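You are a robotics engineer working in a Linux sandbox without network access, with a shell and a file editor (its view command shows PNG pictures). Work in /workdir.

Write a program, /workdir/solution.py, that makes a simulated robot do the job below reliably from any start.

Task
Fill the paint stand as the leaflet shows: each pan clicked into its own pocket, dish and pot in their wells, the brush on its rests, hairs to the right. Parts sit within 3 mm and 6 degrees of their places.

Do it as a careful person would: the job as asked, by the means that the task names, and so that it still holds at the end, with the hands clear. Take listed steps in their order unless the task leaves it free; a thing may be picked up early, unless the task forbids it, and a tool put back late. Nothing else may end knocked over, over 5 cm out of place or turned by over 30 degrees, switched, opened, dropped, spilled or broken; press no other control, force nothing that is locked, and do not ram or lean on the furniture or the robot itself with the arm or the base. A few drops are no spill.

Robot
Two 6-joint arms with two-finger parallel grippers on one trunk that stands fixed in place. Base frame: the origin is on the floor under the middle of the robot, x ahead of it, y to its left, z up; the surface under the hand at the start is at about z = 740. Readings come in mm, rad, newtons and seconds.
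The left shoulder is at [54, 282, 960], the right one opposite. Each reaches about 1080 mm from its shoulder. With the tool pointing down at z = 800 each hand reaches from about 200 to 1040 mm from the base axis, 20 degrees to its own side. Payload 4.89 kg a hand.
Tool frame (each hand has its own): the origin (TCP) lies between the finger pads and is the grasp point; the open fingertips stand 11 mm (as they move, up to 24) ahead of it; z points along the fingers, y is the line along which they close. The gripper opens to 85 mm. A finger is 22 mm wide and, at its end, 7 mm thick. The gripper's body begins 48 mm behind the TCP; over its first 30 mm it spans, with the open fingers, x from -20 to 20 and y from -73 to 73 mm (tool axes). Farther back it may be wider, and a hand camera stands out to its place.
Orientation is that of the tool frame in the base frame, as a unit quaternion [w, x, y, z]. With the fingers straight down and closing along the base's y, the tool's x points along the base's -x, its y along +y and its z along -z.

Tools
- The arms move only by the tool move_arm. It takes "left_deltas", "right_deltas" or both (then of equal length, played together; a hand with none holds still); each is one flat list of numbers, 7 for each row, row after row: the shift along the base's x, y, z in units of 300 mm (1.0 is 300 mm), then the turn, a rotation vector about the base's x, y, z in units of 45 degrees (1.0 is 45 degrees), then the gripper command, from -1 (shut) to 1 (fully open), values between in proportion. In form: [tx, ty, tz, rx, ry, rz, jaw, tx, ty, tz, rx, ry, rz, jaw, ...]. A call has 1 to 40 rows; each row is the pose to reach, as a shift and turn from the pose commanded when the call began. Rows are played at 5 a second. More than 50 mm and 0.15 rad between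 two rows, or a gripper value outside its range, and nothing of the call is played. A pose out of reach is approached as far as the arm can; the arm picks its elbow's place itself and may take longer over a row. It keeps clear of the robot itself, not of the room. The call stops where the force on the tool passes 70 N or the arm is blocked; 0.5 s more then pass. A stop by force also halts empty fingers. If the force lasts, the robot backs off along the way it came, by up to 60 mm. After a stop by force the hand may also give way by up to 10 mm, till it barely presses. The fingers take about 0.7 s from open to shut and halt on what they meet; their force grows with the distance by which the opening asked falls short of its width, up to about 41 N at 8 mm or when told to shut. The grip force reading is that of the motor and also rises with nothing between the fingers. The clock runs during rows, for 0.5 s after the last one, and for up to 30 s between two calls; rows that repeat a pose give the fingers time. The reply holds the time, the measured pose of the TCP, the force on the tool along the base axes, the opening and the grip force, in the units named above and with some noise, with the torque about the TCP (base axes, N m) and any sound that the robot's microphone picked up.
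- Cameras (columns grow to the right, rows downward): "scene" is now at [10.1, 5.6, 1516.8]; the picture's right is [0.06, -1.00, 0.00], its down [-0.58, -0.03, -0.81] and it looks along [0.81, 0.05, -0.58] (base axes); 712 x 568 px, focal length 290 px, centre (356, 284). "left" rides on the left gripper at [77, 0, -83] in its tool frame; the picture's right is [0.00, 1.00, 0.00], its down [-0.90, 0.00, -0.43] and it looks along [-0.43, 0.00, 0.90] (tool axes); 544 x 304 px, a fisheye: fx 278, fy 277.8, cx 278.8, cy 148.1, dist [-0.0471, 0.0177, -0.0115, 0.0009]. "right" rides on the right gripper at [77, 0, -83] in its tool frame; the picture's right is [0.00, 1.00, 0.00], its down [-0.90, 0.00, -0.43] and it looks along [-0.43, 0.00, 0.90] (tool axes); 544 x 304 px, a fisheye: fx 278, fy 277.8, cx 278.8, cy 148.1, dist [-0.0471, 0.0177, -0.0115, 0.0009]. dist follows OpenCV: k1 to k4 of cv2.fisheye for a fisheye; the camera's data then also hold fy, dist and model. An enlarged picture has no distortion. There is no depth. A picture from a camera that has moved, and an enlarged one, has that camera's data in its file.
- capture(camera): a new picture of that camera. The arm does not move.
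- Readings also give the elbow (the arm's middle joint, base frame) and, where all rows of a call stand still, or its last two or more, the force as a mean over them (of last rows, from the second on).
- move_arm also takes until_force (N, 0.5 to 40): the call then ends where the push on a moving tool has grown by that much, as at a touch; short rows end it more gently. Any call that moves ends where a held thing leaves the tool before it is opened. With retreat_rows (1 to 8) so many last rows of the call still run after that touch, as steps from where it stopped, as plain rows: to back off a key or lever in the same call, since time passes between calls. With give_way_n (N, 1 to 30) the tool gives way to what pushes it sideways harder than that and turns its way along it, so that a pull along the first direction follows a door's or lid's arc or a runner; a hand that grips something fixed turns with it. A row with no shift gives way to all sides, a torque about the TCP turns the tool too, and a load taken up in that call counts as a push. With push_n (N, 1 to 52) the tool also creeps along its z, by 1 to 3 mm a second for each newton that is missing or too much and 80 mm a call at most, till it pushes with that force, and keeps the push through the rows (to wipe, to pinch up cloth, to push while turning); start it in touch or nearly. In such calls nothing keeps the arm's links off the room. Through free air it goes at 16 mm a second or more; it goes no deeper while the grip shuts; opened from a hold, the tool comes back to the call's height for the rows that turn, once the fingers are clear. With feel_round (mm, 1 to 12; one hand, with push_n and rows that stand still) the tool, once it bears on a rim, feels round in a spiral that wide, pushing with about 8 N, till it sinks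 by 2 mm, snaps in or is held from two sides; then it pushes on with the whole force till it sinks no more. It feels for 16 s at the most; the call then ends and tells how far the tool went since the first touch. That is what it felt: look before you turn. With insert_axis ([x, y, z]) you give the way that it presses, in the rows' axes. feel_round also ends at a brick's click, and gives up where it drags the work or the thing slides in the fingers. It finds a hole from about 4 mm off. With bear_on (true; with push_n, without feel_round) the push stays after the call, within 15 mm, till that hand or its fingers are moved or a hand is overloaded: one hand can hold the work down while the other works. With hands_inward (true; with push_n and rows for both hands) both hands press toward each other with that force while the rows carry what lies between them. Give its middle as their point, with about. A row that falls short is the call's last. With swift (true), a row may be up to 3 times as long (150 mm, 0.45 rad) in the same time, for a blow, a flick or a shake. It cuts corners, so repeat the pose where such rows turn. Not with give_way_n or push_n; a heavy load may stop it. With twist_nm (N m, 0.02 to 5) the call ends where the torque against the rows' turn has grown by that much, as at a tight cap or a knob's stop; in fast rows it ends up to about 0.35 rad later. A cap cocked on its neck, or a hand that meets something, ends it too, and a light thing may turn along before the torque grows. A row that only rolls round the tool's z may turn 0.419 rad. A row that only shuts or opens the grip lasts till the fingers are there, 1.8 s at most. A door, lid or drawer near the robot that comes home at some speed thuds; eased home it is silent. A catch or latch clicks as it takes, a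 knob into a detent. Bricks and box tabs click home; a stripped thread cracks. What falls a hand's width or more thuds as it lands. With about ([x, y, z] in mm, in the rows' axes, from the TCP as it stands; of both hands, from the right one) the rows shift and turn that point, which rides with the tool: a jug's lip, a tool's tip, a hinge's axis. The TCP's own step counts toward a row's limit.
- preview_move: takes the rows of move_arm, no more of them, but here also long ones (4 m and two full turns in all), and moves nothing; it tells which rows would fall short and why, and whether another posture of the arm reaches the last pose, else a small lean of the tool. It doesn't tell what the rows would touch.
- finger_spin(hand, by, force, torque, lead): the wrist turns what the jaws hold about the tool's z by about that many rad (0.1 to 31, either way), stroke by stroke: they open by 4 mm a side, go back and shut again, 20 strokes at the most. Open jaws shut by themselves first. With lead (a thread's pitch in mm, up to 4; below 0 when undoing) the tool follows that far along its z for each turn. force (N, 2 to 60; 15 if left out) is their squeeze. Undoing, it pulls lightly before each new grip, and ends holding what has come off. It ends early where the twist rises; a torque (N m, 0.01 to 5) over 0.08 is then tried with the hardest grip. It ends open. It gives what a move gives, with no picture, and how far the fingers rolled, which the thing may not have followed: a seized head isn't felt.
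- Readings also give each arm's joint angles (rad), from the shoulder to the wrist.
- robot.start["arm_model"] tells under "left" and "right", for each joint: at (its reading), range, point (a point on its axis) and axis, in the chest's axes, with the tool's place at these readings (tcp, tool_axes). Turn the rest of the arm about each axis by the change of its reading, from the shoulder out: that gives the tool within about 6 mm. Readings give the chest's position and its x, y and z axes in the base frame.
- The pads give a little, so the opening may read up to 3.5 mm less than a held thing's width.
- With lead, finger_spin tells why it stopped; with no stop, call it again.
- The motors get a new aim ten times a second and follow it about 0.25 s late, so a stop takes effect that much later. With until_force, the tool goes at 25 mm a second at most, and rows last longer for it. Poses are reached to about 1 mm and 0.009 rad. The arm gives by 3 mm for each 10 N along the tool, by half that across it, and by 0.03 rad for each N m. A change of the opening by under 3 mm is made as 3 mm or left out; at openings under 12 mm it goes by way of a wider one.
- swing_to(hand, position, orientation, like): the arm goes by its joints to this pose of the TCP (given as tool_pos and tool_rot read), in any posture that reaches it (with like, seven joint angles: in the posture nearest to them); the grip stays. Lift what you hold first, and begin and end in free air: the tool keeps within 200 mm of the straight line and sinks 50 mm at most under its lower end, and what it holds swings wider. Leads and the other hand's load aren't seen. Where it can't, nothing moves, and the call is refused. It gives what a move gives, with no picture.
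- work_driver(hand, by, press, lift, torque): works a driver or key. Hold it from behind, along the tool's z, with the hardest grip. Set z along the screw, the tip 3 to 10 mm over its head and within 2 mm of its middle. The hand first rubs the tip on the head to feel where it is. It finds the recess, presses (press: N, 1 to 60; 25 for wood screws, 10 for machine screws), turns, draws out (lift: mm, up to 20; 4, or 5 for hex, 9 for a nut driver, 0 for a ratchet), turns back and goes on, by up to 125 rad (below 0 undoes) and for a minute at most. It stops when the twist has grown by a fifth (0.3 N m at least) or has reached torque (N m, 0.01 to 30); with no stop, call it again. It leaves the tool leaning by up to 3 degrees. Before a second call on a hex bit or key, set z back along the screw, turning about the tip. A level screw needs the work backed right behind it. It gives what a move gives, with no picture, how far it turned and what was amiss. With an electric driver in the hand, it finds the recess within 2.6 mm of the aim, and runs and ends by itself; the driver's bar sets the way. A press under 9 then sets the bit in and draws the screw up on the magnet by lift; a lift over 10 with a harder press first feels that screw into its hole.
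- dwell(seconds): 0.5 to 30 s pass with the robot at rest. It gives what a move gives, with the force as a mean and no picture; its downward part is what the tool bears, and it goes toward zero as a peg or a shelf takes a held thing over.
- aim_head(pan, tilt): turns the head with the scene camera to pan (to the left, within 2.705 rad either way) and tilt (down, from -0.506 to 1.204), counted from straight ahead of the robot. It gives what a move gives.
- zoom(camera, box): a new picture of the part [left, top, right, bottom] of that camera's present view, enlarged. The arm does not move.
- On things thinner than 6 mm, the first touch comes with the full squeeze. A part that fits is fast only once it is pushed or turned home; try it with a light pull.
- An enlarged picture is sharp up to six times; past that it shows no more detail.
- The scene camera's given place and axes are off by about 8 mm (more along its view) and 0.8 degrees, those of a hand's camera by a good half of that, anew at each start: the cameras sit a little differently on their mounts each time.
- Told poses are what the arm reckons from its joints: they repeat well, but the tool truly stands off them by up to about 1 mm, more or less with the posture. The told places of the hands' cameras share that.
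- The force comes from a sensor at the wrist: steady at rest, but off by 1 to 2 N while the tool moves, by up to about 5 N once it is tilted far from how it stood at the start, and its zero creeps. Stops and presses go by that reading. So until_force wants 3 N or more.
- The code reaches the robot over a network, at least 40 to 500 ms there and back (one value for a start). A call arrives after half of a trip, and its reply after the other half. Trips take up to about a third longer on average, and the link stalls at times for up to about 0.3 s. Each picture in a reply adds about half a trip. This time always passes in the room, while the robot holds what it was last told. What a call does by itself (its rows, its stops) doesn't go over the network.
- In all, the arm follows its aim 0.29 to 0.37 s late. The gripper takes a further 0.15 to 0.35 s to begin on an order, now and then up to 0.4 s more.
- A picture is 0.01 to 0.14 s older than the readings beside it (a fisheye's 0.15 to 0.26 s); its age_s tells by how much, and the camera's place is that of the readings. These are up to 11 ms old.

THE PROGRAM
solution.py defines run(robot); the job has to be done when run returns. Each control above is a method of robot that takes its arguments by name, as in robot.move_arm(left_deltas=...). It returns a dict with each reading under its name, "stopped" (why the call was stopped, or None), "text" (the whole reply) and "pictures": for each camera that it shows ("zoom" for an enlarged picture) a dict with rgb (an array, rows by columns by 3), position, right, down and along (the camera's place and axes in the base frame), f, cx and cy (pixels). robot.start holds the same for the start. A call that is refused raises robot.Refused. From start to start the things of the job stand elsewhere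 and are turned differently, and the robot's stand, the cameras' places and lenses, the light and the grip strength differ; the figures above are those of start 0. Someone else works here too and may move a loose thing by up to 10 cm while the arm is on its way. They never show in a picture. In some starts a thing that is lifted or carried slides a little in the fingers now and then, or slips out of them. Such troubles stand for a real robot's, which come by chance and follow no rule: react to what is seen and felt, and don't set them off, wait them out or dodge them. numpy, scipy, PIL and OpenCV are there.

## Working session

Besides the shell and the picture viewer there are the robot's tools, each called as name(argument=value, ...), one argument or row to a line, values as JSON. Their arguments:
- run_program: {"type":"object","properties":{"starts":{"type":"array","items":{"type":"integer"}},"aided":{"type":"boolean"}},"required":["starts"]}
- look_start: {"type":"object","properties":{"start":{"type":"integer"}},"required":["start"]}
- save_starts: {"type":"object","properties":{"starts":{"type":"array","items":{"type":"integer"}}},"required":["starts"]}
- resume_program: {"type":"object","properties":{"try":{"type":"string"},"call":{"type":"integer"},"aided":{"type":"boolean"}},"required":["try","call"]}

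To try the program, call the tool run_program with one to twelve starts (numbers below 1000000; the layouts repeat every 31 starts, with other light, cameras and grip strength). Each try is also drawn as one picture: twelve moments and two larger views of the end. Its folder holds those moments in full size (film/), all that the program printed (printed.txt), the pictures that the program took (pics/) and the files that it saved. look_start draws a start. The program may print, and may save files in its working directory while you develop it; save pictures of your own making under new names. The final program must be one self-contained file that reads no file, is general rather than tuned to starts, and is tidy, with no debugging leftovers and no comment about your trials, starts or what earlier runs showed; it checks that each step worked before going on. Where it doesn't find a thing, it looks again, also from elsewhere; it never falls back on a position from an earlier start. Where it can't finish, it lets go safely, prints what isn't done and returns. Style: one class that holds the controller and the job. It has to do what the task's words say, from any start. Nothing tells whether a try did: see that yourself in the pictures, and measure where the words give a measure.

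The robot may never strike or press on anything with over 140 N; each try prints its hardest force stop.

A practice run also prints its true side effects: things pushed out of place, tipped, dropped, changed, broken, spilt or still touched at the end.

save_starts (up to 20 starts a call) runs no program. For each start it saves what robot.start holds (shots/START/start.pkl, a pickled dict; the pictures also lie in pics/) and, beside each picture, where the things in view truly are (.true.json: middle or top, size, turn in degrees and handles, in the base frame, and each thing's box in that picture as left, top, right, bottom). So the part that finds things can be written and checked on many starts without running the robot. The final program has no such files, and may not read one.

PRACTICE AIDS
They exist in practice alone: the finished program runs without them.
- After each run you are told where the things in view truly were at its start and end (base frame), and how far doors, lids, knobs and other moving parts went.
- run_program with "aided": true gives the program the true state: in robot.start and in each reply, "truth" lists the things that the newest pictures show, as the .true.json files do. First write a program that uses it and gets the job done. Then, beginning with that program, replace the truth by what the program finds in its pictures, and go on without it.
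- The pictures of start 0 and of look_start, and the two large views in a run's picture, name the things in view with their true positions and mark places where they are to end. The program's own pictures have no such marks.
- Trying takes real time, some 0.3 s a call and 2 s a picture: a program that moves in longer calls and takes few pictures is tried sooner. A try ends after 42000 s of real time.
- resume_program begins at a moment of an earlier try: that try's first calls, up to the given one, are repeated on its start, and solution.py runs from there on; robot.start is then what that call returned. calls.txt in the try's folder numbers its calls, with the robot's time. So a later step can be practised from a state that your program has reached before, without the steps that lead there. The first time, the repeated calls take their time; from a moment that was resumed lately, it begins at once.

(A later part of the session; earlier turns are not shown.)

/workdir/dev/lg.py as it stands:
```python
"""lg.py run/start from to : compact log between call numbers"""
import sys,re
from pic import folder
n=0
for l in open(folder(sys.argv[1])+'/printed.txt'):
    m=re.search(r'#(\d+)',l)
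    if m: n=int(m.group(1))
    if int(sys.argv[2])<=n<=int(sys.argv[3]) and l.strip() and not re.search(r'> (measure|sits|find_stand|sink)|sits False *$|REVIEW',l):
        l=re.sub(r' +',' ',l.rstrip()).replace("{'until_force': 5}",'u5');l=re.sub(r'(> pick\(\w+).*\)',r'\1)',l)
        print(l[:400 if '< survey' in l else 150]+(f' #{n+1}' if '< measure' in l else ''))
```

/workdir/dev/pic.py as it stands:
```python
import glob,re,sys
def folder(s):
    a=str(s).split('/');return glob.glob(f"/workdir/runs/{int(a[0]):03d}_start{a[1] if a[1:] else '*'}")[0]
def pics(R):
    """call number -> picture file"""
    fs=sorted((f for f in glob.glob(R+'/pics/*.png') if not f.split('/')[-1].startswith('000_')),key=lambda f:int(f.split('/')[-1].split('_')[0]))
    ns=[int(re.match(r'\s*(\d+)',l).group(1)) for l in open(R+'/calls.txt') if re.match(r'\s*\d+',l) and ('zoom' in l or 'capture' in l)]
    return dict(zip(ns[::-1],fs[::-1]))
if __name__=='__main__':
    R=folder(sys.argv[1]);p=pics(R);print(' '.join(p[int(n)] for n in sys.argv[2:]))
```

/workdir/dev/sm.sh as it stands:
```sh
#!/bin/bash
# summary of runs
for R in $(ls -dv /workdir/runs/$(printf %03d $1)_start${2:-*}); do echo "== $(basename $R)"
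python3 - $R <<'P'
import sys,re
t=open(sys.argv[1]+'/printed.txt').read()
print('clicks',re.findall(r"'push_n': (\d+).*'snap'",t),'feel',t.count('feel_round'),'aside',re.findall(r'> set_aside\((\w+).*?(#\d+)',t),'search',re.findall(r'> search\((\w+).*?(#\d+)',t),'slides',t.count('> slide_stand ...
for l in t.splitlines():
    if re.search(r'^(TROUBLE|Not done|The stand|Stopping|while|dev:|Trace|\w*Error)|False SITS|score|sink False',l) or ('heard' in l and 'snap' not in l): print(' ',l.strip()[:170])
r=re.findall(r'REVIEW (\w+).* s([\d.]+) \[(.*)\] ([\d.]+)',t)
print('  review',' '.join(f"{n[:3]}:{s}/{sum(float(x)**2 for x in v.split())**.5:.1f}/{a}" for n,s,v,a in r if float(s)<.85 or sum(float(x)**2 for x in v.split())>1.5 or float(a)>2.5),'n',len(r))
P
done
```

run_program(
  starts=[5,6,7,8,9,10,11,12],
)

```text
start 5: the program ran to its end; ended at 668 s after 380 calls; force stops 0; side effects: none; picture: runs/015_start5/film.png
truly, at the start (base frame, mm): wooden paint stand middle [934.0, -28.0, 754.0], turned 176.0 degrees; enamel mixing dish middle [906.0, -240.0, 753.0], turned -73.0 degrees; enamel water pot middle [933.0, -337.0, 770.0], turned -77.0 degrees; red mop brush middle [810.0, -314.0, 759.0], turned -77.0 degrees; yellow paint pan middle [891.0, 257.0, 750.0], turned -94.0 degrees; orange paint pan middle [875.0, 400.0, 750.0], turned 91.0 degrees; red paint pan middle [961.0, 311.0, 750.0], turned -91.0 degrees; pink paint pan middle [826.0, 261.0, 750.0], turned -92.0 degrees; green paint pan middle [889.0, 331.0, 750.0], turned 64.0 degrees; blue paint pan middle [937.0, 229.0, 750.0], turned 10.0 degrees; purple paint pan middle [829.0, 319.0, 750.0], turned -100.0 degrees; brown paint pan middle [965.0, 368.0, 750.0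], turned -99.0 degrees; water pot tray middle [883.0, -296.0, 750.0], turned -77.0 degrees; paint pan tray middle [895.0, 315.0, 746.0], turned -94.0 degrees
truly, at the end (base frame, mm): wooden paint stand middle [918.0, -34.0, 754.0], turned 175.0 degrees; enamel mixing dish middle [888.0, -50.0, 761.0], turned -5.0 degrees; enamel water pot middle [821.0, -60.0, 778.0], turned -57.0 degrees; red mop brush middle [921.0, 22.0, 767.0], turned 175.0 degrees; yellow paint pan middle [1018.0, -85.0, 759.0], turned 175.0 degrees; orange paint pan middle [992.0, -83.0, 759.0], turned -5.0 degrees; red paint pan middle [966.0, -81.0, 759.0], turned 175.0 degrees; pink paint pan middle [940.0, -79.0, 759.0], turned -5.0 degrees; green paint pan middle [1022.0, -32.0, 759.0], turned -5.0 degrees; blue paint pan middle [996.0, -30.0, 759.0], turned -5.0 degrees; purple paint pan middle [971.0, -27.0, 759.0], turned 176.0 degrees; brown paint pan middle [945.0, -25.0, 759.0], turned 175.0 degrees
truly, parts that move: brown mailer front wall turns from 90 (shut) to 0 (open) degrees: 0 at the start, 0 to 0 on the way, 0 at the end

start 6: the program ran to its end; ended at 564 s after 410 calls; force stops 0; side effects: none; picture: runs/015_start6/film.png
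truly, at the start (base frame, mm): wooden paint stand middle [821.0, -14.0, 754.0], turned 165.0 degrees; enamel mixing dish middle [885.0, -299.0, 753.0], turned -101.0 degrees; enamel water pot middle [863.0, -396.0, 770.0], turned -105.0 degrees; red mop brush middle [765.0, -319.0, 759.0], turned -105.0 degrees; yellow paint pan middle [849.0, 156.0, 750.0], turned -111.0 degrees; orange paint pan middle [741.0, 321.0, 750.0], turned 3.0 degrees; red paint pan middle [912.0, 221.0, 750.0], turned 87.0 degrees; pink paint pan middle [776.0, 183.0, 750.0], turned -87.0 degrees; green paint pan middle [860.0, 286.0, 750.0], turned -125.0 degrees; blue paint pan middle [909.0, 162.0, 750.0], turned 105.0 degrees; purple paint pan middle [794.0, 247.0, 750.0], turned -64.0 degrees; brown paint pan middle [924.0, 280.0, 750.0], turned 61.0 degrees; paint pan tray middle [842.0, 241.0, 746.0], turned -89.0 degrees; water pot tray middle [838.0, -338.0, 750.0], turned -105.0 degrees; yellow t-shirt middle [829.0, 562.0, 778.0], its own corners (two of the hem, then the upper outer ends) [[772.0, 566.0, 745.0], [810.0, 560.0, 745.0], [854.0, 466.0, 745.0], [782.0, 641.0, 745.0]], the middle of its top edge [924.0, 555.0, 745.0], 20% lying open; plywood shirt bin middle [830.0, 555.0, 765.0], turned -90.0 degrees
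truly, at the end (base frame, mm): wooden paint stand middle [820.0, -12.0, 754.0], turned 165.0 degrees; enamel mixing dish middle [788.0, -22.0, 761.0], turned -15.0 degrees; enamel water pot middle [721.0, -20.0, 778.0], turned -66.0 degrees; red mop brush middle [834.0, 42.0, 767.0], turned 165.0 degrees; yellow paint pan middle [909.0, -81.0, 759.0], turned 165.0 degrees; orange paint pan middle [884.0, -74.0, 759.0], turned -15.0 degrees; red paint pan middle [859.0, -68.0, 759.0], turned 165.0 degrees; pink paint pan middle [834.0, -61.0, 759.0], turned -15.0 degrees; green paint pan middle [924.0, -29.0, 759.0], turned 165.0 degrees; blue paint pan middle [898.0, -22.0, 759.0], turned 165.0 degrees; purple paint pan middle [873.0, -15.0, 759.0], turned -15.0 degrees; brown paint pan middle [848.0, -9.0, 759.0], turned -15.0 degrees; yellow t-shirt middle [829.0, 562.0, 778.0], its own corners (two of the hem, then the upper outer ends) [[772.0, 566.0, 745.0], [810.0, 560.0, 745.0], [854.0, 466.0, 745.0], [782.0, 641.0, 745.0]], the middle of its top edge [924.0, 555.0, 745.0], 20% lying open; plywood shirt bin middle [830.0, 555.0, 765.0], turned -90.0 degrees; water pot tray middle [838.0, -338.0, 750.0], turned -105.0 degrees

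start 7: the program ran to its end; ended at 596 s after 404 calls; force stops 0; side effects: none; picture: runs/015_start7/film.png
truly, at the start (base frame, mm): wooden paint stand middle [856.0, -81.0, 754.0], turned 142.0 degrees; enamel mixing dish middle [925.0, -332.0, 753.0], turned -91.0 degrees; enamel water pot middle [920.0, -432.0, 770.0], turned -95.0 degrees; red mop brush middle [810.0, -373.0, 759.0], turned -95.0 degrees; yellow paint pan middle [875.0, 146.0, 750.0], turned 6.0 degrees; orange paint pan middle [817.0, 242.0, 750.0], turned -81.0 degrees; red paint pan middle [953.0, 177.0, 750.0], turned 8.0 degrees; pink paint pan middle [826.0, 108.0, 750.0], turned -141.0 degrees; green paint pan middle [868.0, 229.0, 750.0], turned 17.0 degrees; blue paint pan middle [959.0, 138.0, 750.0], turned -80.0 degrees; purple paint pan middle [797.0, 193.0, 750.0], turned -174.0 degrees; brown paint pan middle [948.0, 254.0, 750.0], turned -90.0 degrees
truly, at the end (base frame, mm): wooden paint stand middle [853.0, -80.0, 754.0], turned 143.0 degrees; enamel mixing dish middle [821.0, -76.0, 761.0], turned -37.0 degrees; enamel water pot middle [758.0, -50.0, 778.0], turned -72.0 degrees; red mop brush middle [886.0, -34.0, 767.0], turned 143.0 degrees; yellow paint pan middle [910.0, -178.0, 759.0], turned -37.0 degrees; orange paint pan middle [889.0, -162.0, 759.0], turned -37.0 degrees; red paint pan middle [869.0, -146.0, 759.0], turned -37.0 degrees; pink paint pan middle [848.0, -130.0, 759.0], turned 143.0 degrees; green paint pan middle [943.0, -135.0, 759.0], turned -37.0 degrees; blue paint pan middle [922.0, -119.0, 759.0], turned -37.0 degrees; purple paint pan middle [901.0, -103.0, 759.0], turned 143.0 degrees; brown paint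 pan middle [881.0, -88.0, 759.0], turned -37.0 degrees; yellow t-shirt middle [879.0, 512.0, 778.0], its own corners (two of the hem, then the upper outer ends) [[822.0, 516.0, 745.0], [860.0, 510.0, 745.0], [904.0, 416.0, 745.0], [832.0, 591.0, 745.0]], the middle of its top edge [974.0, 505.0, 745.0], 20% lying open
truly, parts that move: brown mailer front wall turns from 90 (shut) to 0 (open) degrees: 0 at the start, 0 to 0 on the way, 0 at the end

start 8: the program ran to its end; ended at 595 s after 370 calls; force stops 0; side effects: none; picture: runs/015_start8/film.png
truly, at the start (base frame, mm): wooden paint stand middle [921.0, 87.0, 754.0], turned -178.0 degrees; enamel mixing dish middle [909.0, -174.0, 753.0], turned -83.0 degrees; enamel water pot middle [919.0, -273.0, 770.0], turned -87.0 degrees; red mop brush middle [802.0, -231.0, 759.0], turned -87.0 degrees; yellow paint pan middle [895.0, 282.0, 750.0], turned -90.0 degrees; orange paint pan middle [845.0, 413.0, 750.0], turned -45.0 degrees; red paint pan middle [974.0, 341.0, 750.0], turned -42.0 degrees; pink paint pan middle [825.0, 309.0, 750.0], turned 4.0 degrees; green paint pan middle [895.0, 398.0, 750.0], turned -83.0 degrees; blue paint pan middle [961.0, 282.0, 750.0], turned -85.0 degrees; purple paint pan middle [879.0, 345.0, 750.0], turned -10.0 degrees; brown paint pan middle [944.0, 383.0, 750.0], turned -92.0 degrees; water pot tray middle [877.0, -226.0, 750.0], turned -87.0 degrees; paint pan tray middle [895.0, 340.0, 746.0], turned -90.0 degrees
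truly, at the end (base frame, mm): wooden paint stand middle [919.0, 87.0, 754.0], turned -178.0 degrees; enamel mixing dish middle [891.0, 70.0, 761.0], turned 2.0 degrees; enamel water pot middle [826.0, 51.0, 778.0], turned -67.0 degrees; red mop brush middle [915.0, 143.0, 767.0], turned -178.0 degrees; yellow paint pan middle [1024.0, 47.0, 759.0], turned 2.0 degrees; orange paint pan middle [998.0, 46.0, 759.0], turned 2.0 degrees; red paint pan middle [972.0, 46.0, 759.0], turned 2.0 degrees; pink paint pan middle [946.0, 45.0, 759.0], turned 2.0 degrees; green paint pan middle [1023.0, 101.0, 759.0], turned -178.0 degrees; blue paint pan middle [997.0, 100.0, 759.0], turned 2.0 degrees; purple paint pan middle [971.0, 100.0, 759.0], turned 2.0 degrees; brown paint pan middle [945.0, 99.0, 759.0], turned -178.0 degrees
truly, parts that move: brown mailer front wall turns from 90 (shut) to 0 (open) degrees: 0 at the start, 0 to 0 on the way, 0 at the end

start 9: the program ran to its end; ended at 607 s after 381 calls; force stops 0; side effects: none; picture: runs/015_start9/film.png
truly, at the start (base frame, mm): wooden paint stand middle [867.0, -73.0, 754.0], turned -178.0 degrees; enamel mixing dish middle [862.0, -313.0, 753.0], turned -91.0 degrees; enamel water pot middle [858.0, -413.0, 770.0], turned -95.0 degrees; red mop brush middle [748.0, -354.0, 759.0], turned -95.0 degrees; yellow paint pan middle [834.0, 198.0, 750.0], turned -129.0 degrees; orange paint pan middle [798.0, 294.0, 750.0], turned -96.0 degrees; red paint pan middle [934.0, 205.0, 750.0], turned 120.0 degrees; pink paint pan middle [778.0, 179.0, 750.0], turned -98.0 degrees; green paint pan middle [868.0, 295.0, 750.0], turned 41.0 degrees; blue paint pan middle [900.0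, 136.0, 750.0], turned -140.0 degrees; purple paint pan middle [777.0, 254.0, 750.0], turned 133.0 degrees; brown paint pan middle [928.0, 271.0, 750.0], turned -105.0 degrees; paint pan tray middle [853.0, 225.0, 746.0], turned -100.0 degrees; water pot tray middle [822.0, -360.0, 750.0], turned -95.0 degrees
truly, at the end (base frame, mm): wooden paint stand middle [865.0, -71.0, 754.0], turned -178.0 degrees; enamel mixing dish middle [837.0, -91.0, 761.0], turned 2.0 degrees; enamel water pot middle [772.0, -109.0, 778.0], turned -68.0 degrees; red mop brush middle [861.0, -15.0, 767.0], turned -178.0 degrees; yellow paint pan middle [971.0, -110.0, 759.0], turned -178.0 degrees; orange paint pan middle [945.0, -111.0, 759.0], turned -178.0 degrees; red paint pan middle [919.0, -112.0, 759.0], turned -178.0 degrees; pink paint pan middle [893.0, -113.0, 759.0], turned 2.0 degrees; green paint pan middle [968.0, -56.0, 759.0], turned 3.0 degrees; blue paint pan middle [942.0, -57.0, 759.0], turned -177.0 degrees; purple paint pan middle [916.0, -58.0, 759.0], turned -178.0 degrees; brown paint pan middle [890.0, -59.0, 759.0], turned -178.0 degrees; yellow t-shirt middle [829.0, 512.0, 778.0], its own corners (two of the hem, then the upper outer ends) [[772.0, 516.0, 745.0], [810.0, 510.0, 745.0], [854.0, 416.0, 745.0], [782.0, 591.0, 745.0]], the middle of its top edge [924.0, 505.0, 745.0], 20% lying open; water pot tray middle [822.0, -360.0, 750.0], turned -95.0 degrees; plywood shirt bin middle [830.0, 505.0, 765.0], turned -90.0 degrees

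start 10: the program ran to its end; ended at 639 s after 494 calls; force stops 0; side effects: none; picture: runs/015_start10/film.png
truly, at the start (base frame, mm): wooden paint stand middle [808.0, 36.0, 754.0], turned 20.0 degrees; enamel mixing dish middle [863.0, -209.0, 753.0], turned -75.0 degrees; enamel water pot middle [888.0, -306.0, 770.0], turned -79.0 degrees; red mop brush middle [766.0, -281.0, 759.0], turned -79.0 degrees; yellow paint pan middle [836.0, 250.0, 750.0], turned -99.0 degrees; orange paint pan middle [779.0, 360.0, 750.0], turned 166.0 degrees; red paint pan middle [938.0, 292.0, 750.0], turned 0.0 degrees; pink paint pan middle [790.0, 278.0, 750.0], turned -77.0 degrees; green paint pan middle [826.0, 365.0, 750.0], turned 57.0 degrees; blue paint pan middle [902.0, 226.0, 750.0], turned -19.0 degrees; purple paint pan middle [780.0, 318.0, 750.0], turned -105.0 degrees; brown paint pan middle [897.0, 317.0, 750.0], turned 171.0 degrees; paint pan tray middle [845.0, 307.0, 746.0], turned -99.0 degrees; yellow t-shirt middle [829.0, 612.0, 778.0], its own corners (two of the hem, then the upper outer ends) [[772.0, 616.0, 745.0], [810.0, 610.0, 745.0], [854.0, 516.0, 745.0], [782.0, 691.0, 745.0]], the middle of its top edge [924.0, 605.0, 745.0], 20% lying open; water pot tray middle [839.0, -265.0, 750.0], turned -79.0 degrees; plywood shirt bin middle [830.0, 605.0, 765.0], turned -90.0 degrees
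truly, at the end (base frame, mm): wooden paint stand middle [696.0, -54.0, 754.0], turned 20.0 degrees; enamel mixing dish middle [863.0, -209.0, 753.0], turned -75.0 degrees; enamel water pot middle [888.0, -306.0, 770.0], turned -79.0 degrees; red mop brush middle [766.0, -281.0, 759.0], turned -79.0 degrees; yellow paint pan middle [584.0, -49.0, 759.0], turned -160.0 degrees; orange paint pan middle [718.0, 379.0, 749.0], turned -165.0 degrees; red paint pan middle [938.0, 292.0, 750.0], turned 0.0 degrees; pink paint pan middle [790.0, 278.0, 750.0], turned -77.0 degrees; green paint pan middle [827.0, 365.0, 750.0], turned 57.0 degrees; blue paint pan middle [903.0, 226.0, 750.0], turned -19.0 degrees; purple paint pan middle [780.0, 318.0, 750.0], turned -106.0 degrees; brown paint pan middle [898.0, 317.0, 750.0], turned 170.0 degrees; paint pan tray middle [845.0, 307.0, 746.0], turned -100.0 degrees; yellow t-shirt middle [829.0, 612.0, 778.0], its own corners (two of the hem, then the upper outer ends) [[772.0, 616.0, 745.0], [810.0, 610.0, 745.0], [854.0, 516.0, 745.0], [782.0, 691.0, 745.0]], the middle of its top edge [924.0, 605.0, 745.0], 20% lying open; plywood shirt bin middle [830.0, 605.0, 765.0], turned -90.0 degrees

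start 11: the program ran to its end; ended at 641 s after 407 calls; force stops 0; side effects: none; picture: runs/015_start11/film.png
truly, at the start (base frame, mm): wooden paint stand middle [811.0, -80.0, 754.0], turned -118.0 degrees; enamel mixing dish middle [859.0, -339.0, 753.0], turned -84.0 degrees; enamel water pot middle [867.0, -439.0, 770.0], turned -88.0 degrees; red mop brush middle [750.0, -394.0, 759.0], turned -88.0 degrees; yellow paint pan middle [852.0, 129.0, 750.0], turned -90.0 degrees; orange paint pan middle [757.0, 258.0, 750.0], turned 13.0 degrees; red paint pan middle [941.0, 189.0, 750.0], turned -118.0 degrees; pink paint pan middle [786.0, 129.0, 750.0], turned -88.0 degrees; green paint pan middle [841.0, 207.0, 750.0], turned -142.0 degrees; blue paint pan middle [893.0, 123.0, 750.0], turned 170.0 degrees; purple paint pan middle [756.0, 170.0, 750.0], turned 20.0 degrees; brown paint pan middle [919.0, 244.0, 750.0], turned -95.0 degrees; paint pan tray middle [852.0, 187.0, 746.0], turned -90.0 degrees; water pot tray middle [825.0, -390.0, 750.0], turned -88.0 degrees
truly, at the end (base frame, mm): wooden paint stand middle [808.0, -81.0, 754.0], turned -119.0 degrees; enamel mixing dish middle [810.0, -115.0, 761.0], turned -119.0 degrees; enamel water pot middle [792.0, -180.0, 778.0], turned -82.0 degrees; red mop brush middle [758.0, -56.0, 767.0], turned -119.0 degrees; yellow paint pan middle [895.0, -10.0, 759.0], turned 62.0 degrees; orange paint pan middle [883.0, -33.0, 759.0], turned 61.0 degrees; red paint pan middle [870.0, -56.0, 759.0], turned -119.0 degrees; pink paint pan middle [858.0, -79.0, 759.0], turned 61.0 degrees; green paint pan middle [848.0, 16.0, 759.0], turned -118.0 degrees; blue paint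 pan middle [836.0, -7.0, 759.0], turned -119.0 degrees; purple paint pan middle [823.0, -30.0, 759.0], turned 62.0 degrees; brown paint pan middle [811.0, -53.0, 759.0], turned -119.0 degrees; yellow t-shirt middle [829.0, 512.0, 778.0], its own corners (two of the hem, then the upper outer ends) [[772.0, 516.0, 745.0], [810.0, 510.0, 745.0], [854.0, 416.0, 745.0], [782.0, 591.0, 745.0]], the middle of its top edge [924.0, 505.0, 745.0], 20% lying open; water pot tray middle [826.0, -390.0, 750.0], turned -88.0 degrees; plywood shirt bin middle [830.0, 505.0, 765.0], turned -90.0 degrees

start 12: the program ran to its end; ended at 606 s after 341 calls; force stops 0; side effects: none; picture: runs/015_start12/film.png
truly, at the start (base frame, mm): wooden paint stand middle [818.0, 12.0, 754.0], turned -85.0 degrees; enamel mixing dish middle [873.0, -248.0, 753.0], turned -85.0 degrees; enamel water pot middle [880.0, -348.0, 770.0], turned -89.0 degrees; red mop brush middle [764.0, -301.0, 759.0], turned -89.0 degrees; yellow paint pan middle [852.0, 247.0, 750.0], turned -84.0 degrees; orange paint pan middle [783.0, 370.0, 750.0], turned 170.0 degrees; red paint pan middle [901.0, 284.0, 750.0], turned -88.0 degrees; pink paint pan middle [748.0, 272.0, 750.0], turned 49.0 degrees; green paint pan middle [837.0, 344.0, 750.0], turned -84.0 degrees; blue paint pan middle [900.0, 226.0, 750.0], turned -86.0 degrees; purple paint pan middle [812.0, 300.0, 750.0], turned 29.0 degrees; brown paint pan middle [915.0, 338.0, 750.0], turned -16.0 degrees; water pot tray middle [839.0, -298.0, 750.0], turned -89.0 degrees; paint pan tray middle [835.0, 286.0, 746.0], turned -91.0 degrees; yellow t-shirt middle [829.0, 612.0, 778.0], its own corners (two of the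 hem, then the upper outer ends) [[772.0, 616.0, 745.0], [810.0, 610.0, 745.0], [854.0, 516.0, 745.0], [782.0, 691.0, 745.0]], the middle of its top edge [924.0, 605.0, 745.0], 20% lying open; plywood shirt bin middle [830.0, 605.0, 765.0], turned -90.0 degrees
truly, at the end (base frame, mm): wooden paint stand middle [818.0, 15.0, 754.0], turned -85.0 degrees; enamel mixing dish middle [837.0, -14.0, 761.0], turned -85.0 degrees; enamel water pot middle [860.0, -76.0, 778.0], turned -90.0 degrees; red mop brush middle [762.0, 7.0, 767.0], turned -85.0 degrees; yellow paint pan middle [852.0, 122.0, 759.0], turned -85.0 degrees; orange paint pan middle [854.0, 96.0, 759.0], turned 95.0 degrees; red paint pan middle [856.0, 70.0, 759.0], turned -85.0 degrees; pink paint pan middle [859.0, 44.0, 759.0], turned -85.0 degrees; green paint pan middle [798.0, 117.0, 759.0], turned -85.0 degrees; blue paint pan middle [800.0, 91.0, 759.0], turned -85.0 degrees; purple paint pan middle [803.0, 65.0, 759.0], turned -85.0 degrees; brown paint pan middle [805.0, 39.0, 759.0], turned -85.0 degrees; yellow t-shirt middle [829.0, 612.0, 778.0], its own corners (two of the hem, then the upper outer ends) [[772.0, 616.0, 745.0], [810.0, 610.0, 745.0], [854.0, 516.0, 745.0], [782.0, 691.0, 745.0]], the middle of its top edge [924.0, 605.0, 745.0], 20% lying open; water pot tray middle [839.0, -298.0, 750.0], turned -89.0 degrees; paint pan tray middle [835.0, 286.0, 746.0], turned -91.0 degrees; plywood shirt bin middle [830.0, 605.0, 765.0], turned -90.0 degrees
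```

```bash
cd /workdir; dev/sm.sh 15
```

```text
== 015_start5
clicks ['40', '30', '30', '30', '40', '40', '30', '40'] feel 0 aside [('blue', '#202')] search [] slides 2
  The stand is filled.
  review yel:0.71/0.1/0.1 n 11
== 015_start6
clicks ['40', '30', '40', '30', '30', '30', '30', '30'] feel 0 aside [('yellow', '#73'), ('orange', '#112')] search [] slides 2
  .< sits False SITS brown pan [10.62  0.54 12.44] 13.0
  brown pan score 0.47 #276
  TROUBLE #276 brown pan: it is gone
  .< sits False SITS brown pan [10.84  0.36 13.11] 12.6
  brown pan score 0.68 #283
  TROUBLE #283 brown pan: it is gone
  stand score 0.00 #348
  stand score 0.83 #357
  The stand is filled.
  review  n 11
== 015_start7
clicks ['40', '30', '30', '30', '30', '40', '30', '30'] feel 0 aside [('red', '#124'), ('pink', '#162'), ('blue', '#226')] search [] slides 2
  stand score 0.71 #22
  stand score 0.66 #27
  stand score 0.66 #27
  The stand is filled.
  review dis:1.00/1.3/0.1 n 11
== 015_start8
clicks ['30', '40', '30', '40', '40', '40', '30', '40'] feel 0 aside [] search [] slides 2
  The stand is filled.
  review  n 11
== 015_start9
clicks ['40', '30', '30', '30', '40', '30', '40', '30'] feel 0 aside [('blue', '#203')] search [] slides 2
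  The stand is filled.
  review dis:1.00/1.4/0.1 n 11
== 015_start10
clicks ['40'] feel 0 aside [('orange', '#102')] search [('orange', '#114'), ('orange', '#125'), ('orange', '#136'), ('orange', '#147'), ('orange', '#159'), ('orange', '#170'), ('orange', '#181'), ('orange', '#192'), ('orange', '#203'), ('orange', '#226'), ('orange', '#237'), ('orange', '#248'), ('orange', '#259'), ('orange', '#271'), ('orange', '#282'), ('orange', '#293'), ('orange', '#304'), ('orange', '#315'), ('orange', '#338'), ('orange', '#349'), ('orange', '#360'), ('orange', '#371'), ('orange', '#383'), ('orange', '#394'), ('orange', '#405'), ('orange', '#416'), ('orange', '#427'), ('orange', '#450'), ('orange', '#461'), ('orange', '#472'), ('orange', '#483')] slides 1
  stand score 0.66 #16
  stand score 0.74 #33
  stand score 0.75 #35
  stand score 0.76 #41
  stand score 0.75 #61
  stand score 0.66 #117
  TROUBLE #158 orange pan: it is not where it was seen
  TROUBLE #214 orange pan: it is not where it was seen
  TROUBLE #270 orange pan: it is not where it was seen
  TROUBLE #326 orange pan: it is not where it was seen
  TROUBLE #382 orange pan: it is not where it was seen
  TROUBLE #438 orange pan: it is not where it was seen
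  TROUBLE #494 orange pan: it is not where it was seen dev: too many troubles
  review  n 0
== 015_start11
clicks ['40', '30', '30', '30', '30', '30', '30', '40'] feel 0 aside [('orange', '#101'), ('red', '#140'), ('purple', '#257')] search [] slides 2
  stand score 0.71 #27
  stand score 0.74 #27
  stand score 0.70 #31
  stand score 0.70 #31
  stand score 0.70 #31
  stand score 0.70 #31
  brush score 0.78 #365
  The stand is filled.
  review dis:1.00/1.4/0.0 n 11
== 015_start12
clicks ['30', '30', '40', '30', '30', '30', '40', '30'] feel 0 aside [('orange', '#74'), ('pink', '#139')] search [] slides 0
  The stand is filled.
  review  n 11
```

```bash
cd /workdir/dev && python3 lg.py 15/10 93 126 | cut -c1-190; echo; python3 lg.py 15/6 258 300 | cut -c1-150 | grep -v measure_stand; python3 - <<'E'
from pic import *
for r,a,b in(('15/10',93,126),('15/6',262,290)): print([n for n in sorted(pics(folder(r))) if a<=n<=b])
E
```

```text
> fit_part(orange pan) #93 t149.5
.> sight(orange pan, []) #93 t149.5
.< sight tool=[785.65 358.18 771.24] y-14.3 t0.0 width=30 opening=36 proper=False cost=13.96 seen [776.82 360.44 743.84] y165.7 t0.5
.> pick(orange) #98 t156.7
..< measure_part [778.25 360.45 744. ] y165.7 t0.1 delta [-1.38 -0.36 0.18 0.02 0.53 0.02] #100
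.. #101 left u5 [786.9, 358.4, 771.6] F [-0.1, 0.2, 0.0] w 35.5
.> set_aside(orange pan) #102 t164.7
.. #108 left u5 [739.3, 372.0, 780.7] F [-0.2, 0.7, 1.1] w 30.0 STOP
..> release(orange pan) #109 t176.3
.> sight(orange pan, []) #111 t180.6
..> search(orange pan) #114 t182.1
...> survey() #114 t182.1
 stand score 0.66 #117
....< find_stand stand [720.35 -44.91 757.19] y20.1 t0.1
...< survey dish [ 887. -201. 744.] 15; pot [ 913. -298. 744.] 157; brush [ 791. -272. 759.] -78; red [960. 299. 744.] 180; green [849. 373. 744.] -123; purple [803. 327. 744.] -106; brown [
..> search(orange pan) #125 t195.9
...> survey() #125 t195.9
....< find_stand stand [720.35 -44.9 757.19] y20.1 t0.1
...< survey dish [ 887. -201. 744.] 15; pot [ 913. -298. 744.] 159; brush [ 791. -272. 759.] -79; red [960. 299. 744.] 180; green [849. 373. 744.] -123; purple [803. 327. 744.] -106; brown [

... #258 left u5 [732.0, 52.6, 782.3] F [-0.2, -0.1, 1.1] w 29.9 STOP
..< sink True SINK purple pan [-0.72 0.21 -0.63]
..> release(purple pan) #258 t367.0
.> sight(purple pan, []) #260 t370.8
.< sight tool=[731.13 53.1 781.7 ] y-15.0 t0.0 width=30 opening=36 proper=True cost=0.06 seen [731.1 53.11 753.3 ] y165.0 t0.1
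.< sits True SITS purple pan [ 0.18 -0.09 1.17] 0.3
.> click(purple pan) #263 t372.1
.. #266 left u5 [731.7, 53.3, 790.0] F [-0.3, 0.2, 1.4] w 13.6 STOP
.. #267 left {'push_n': 30, 'give_way_n': 3} [731.7, 52.9, 788.6] F [-1.0, 0.4, 29.4] w 13.9 {'heard': 'snap'}
> fit_part(brown pan) #269 t381.3
.> sight(brown pan, []) #269 t381.3
.< sight tool=[695.8 62.17 793.07] y-15.9 t0.0 width=30 opening=36 proper=False cost=0.06 seen [698.47 60.98 765.01] y164.1 t13.0
.< sits False SITS brown pan [10.62 0.54 12.44] 13.0
.> pick(brown) #274 t383.8
 brown pan score 0.47 #276
TROUBLE #276 brown pan: it is gone
.> sight(brown pan, [1]) #277 t386.9
.< sight tool=[700.34 60.92 792.77] y-15.4 t0.0 width=30 opening=36 proper=False cost=12.76 seen [698.3 61.63 765.68] y164.6 t12.6
.< sits False SITS brown pan [10.84 0.36 13.11] 12.6
.> pick(brown) #281 t388.2
 brown pan score 0.68 #283
TROUBLE #283 brown pan: it is gone
.> survey() #284 t391.2
..< find_stand stand [678.71 54.59 757.01] y164.9 t0.1
.< survey dish [ 885. -299. 744.] 169; pot [ 864. -397. 744.] 152; brush [ 766. -319. 759.] -105; brown [923. 280. 744.] -119
.> sight(brown pan, [2]) #292 t395.6
.< sight tool=[921.75 279.14 771.93] y60.9 t0.0 width=30 opening=36 proper=True cost=6.64 seen [922.96 281.29 743.53] y-119.1 t0.1
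.> pick(brown) #294 t401.5
..< measure_part [922.81 281.02 743.84] y-119.1 t0.3 delta [ 0.31 0. 0.31 0.03 0.45 -0. ] #296
.. #297 left u5 [922.1, 279.0, 772.4] F [0.2, 0.1, 0.6] w 35.7
.> insert(brown pan) #298 t407.9
[96, 98, 100, 113, 114, 117, 118, 119, 120, 121, 122, 124, 125]
[262, 263, 265, 272, 273, 274, 276, 279, 280, 281, 283, 287, 288, 289, 290]
```

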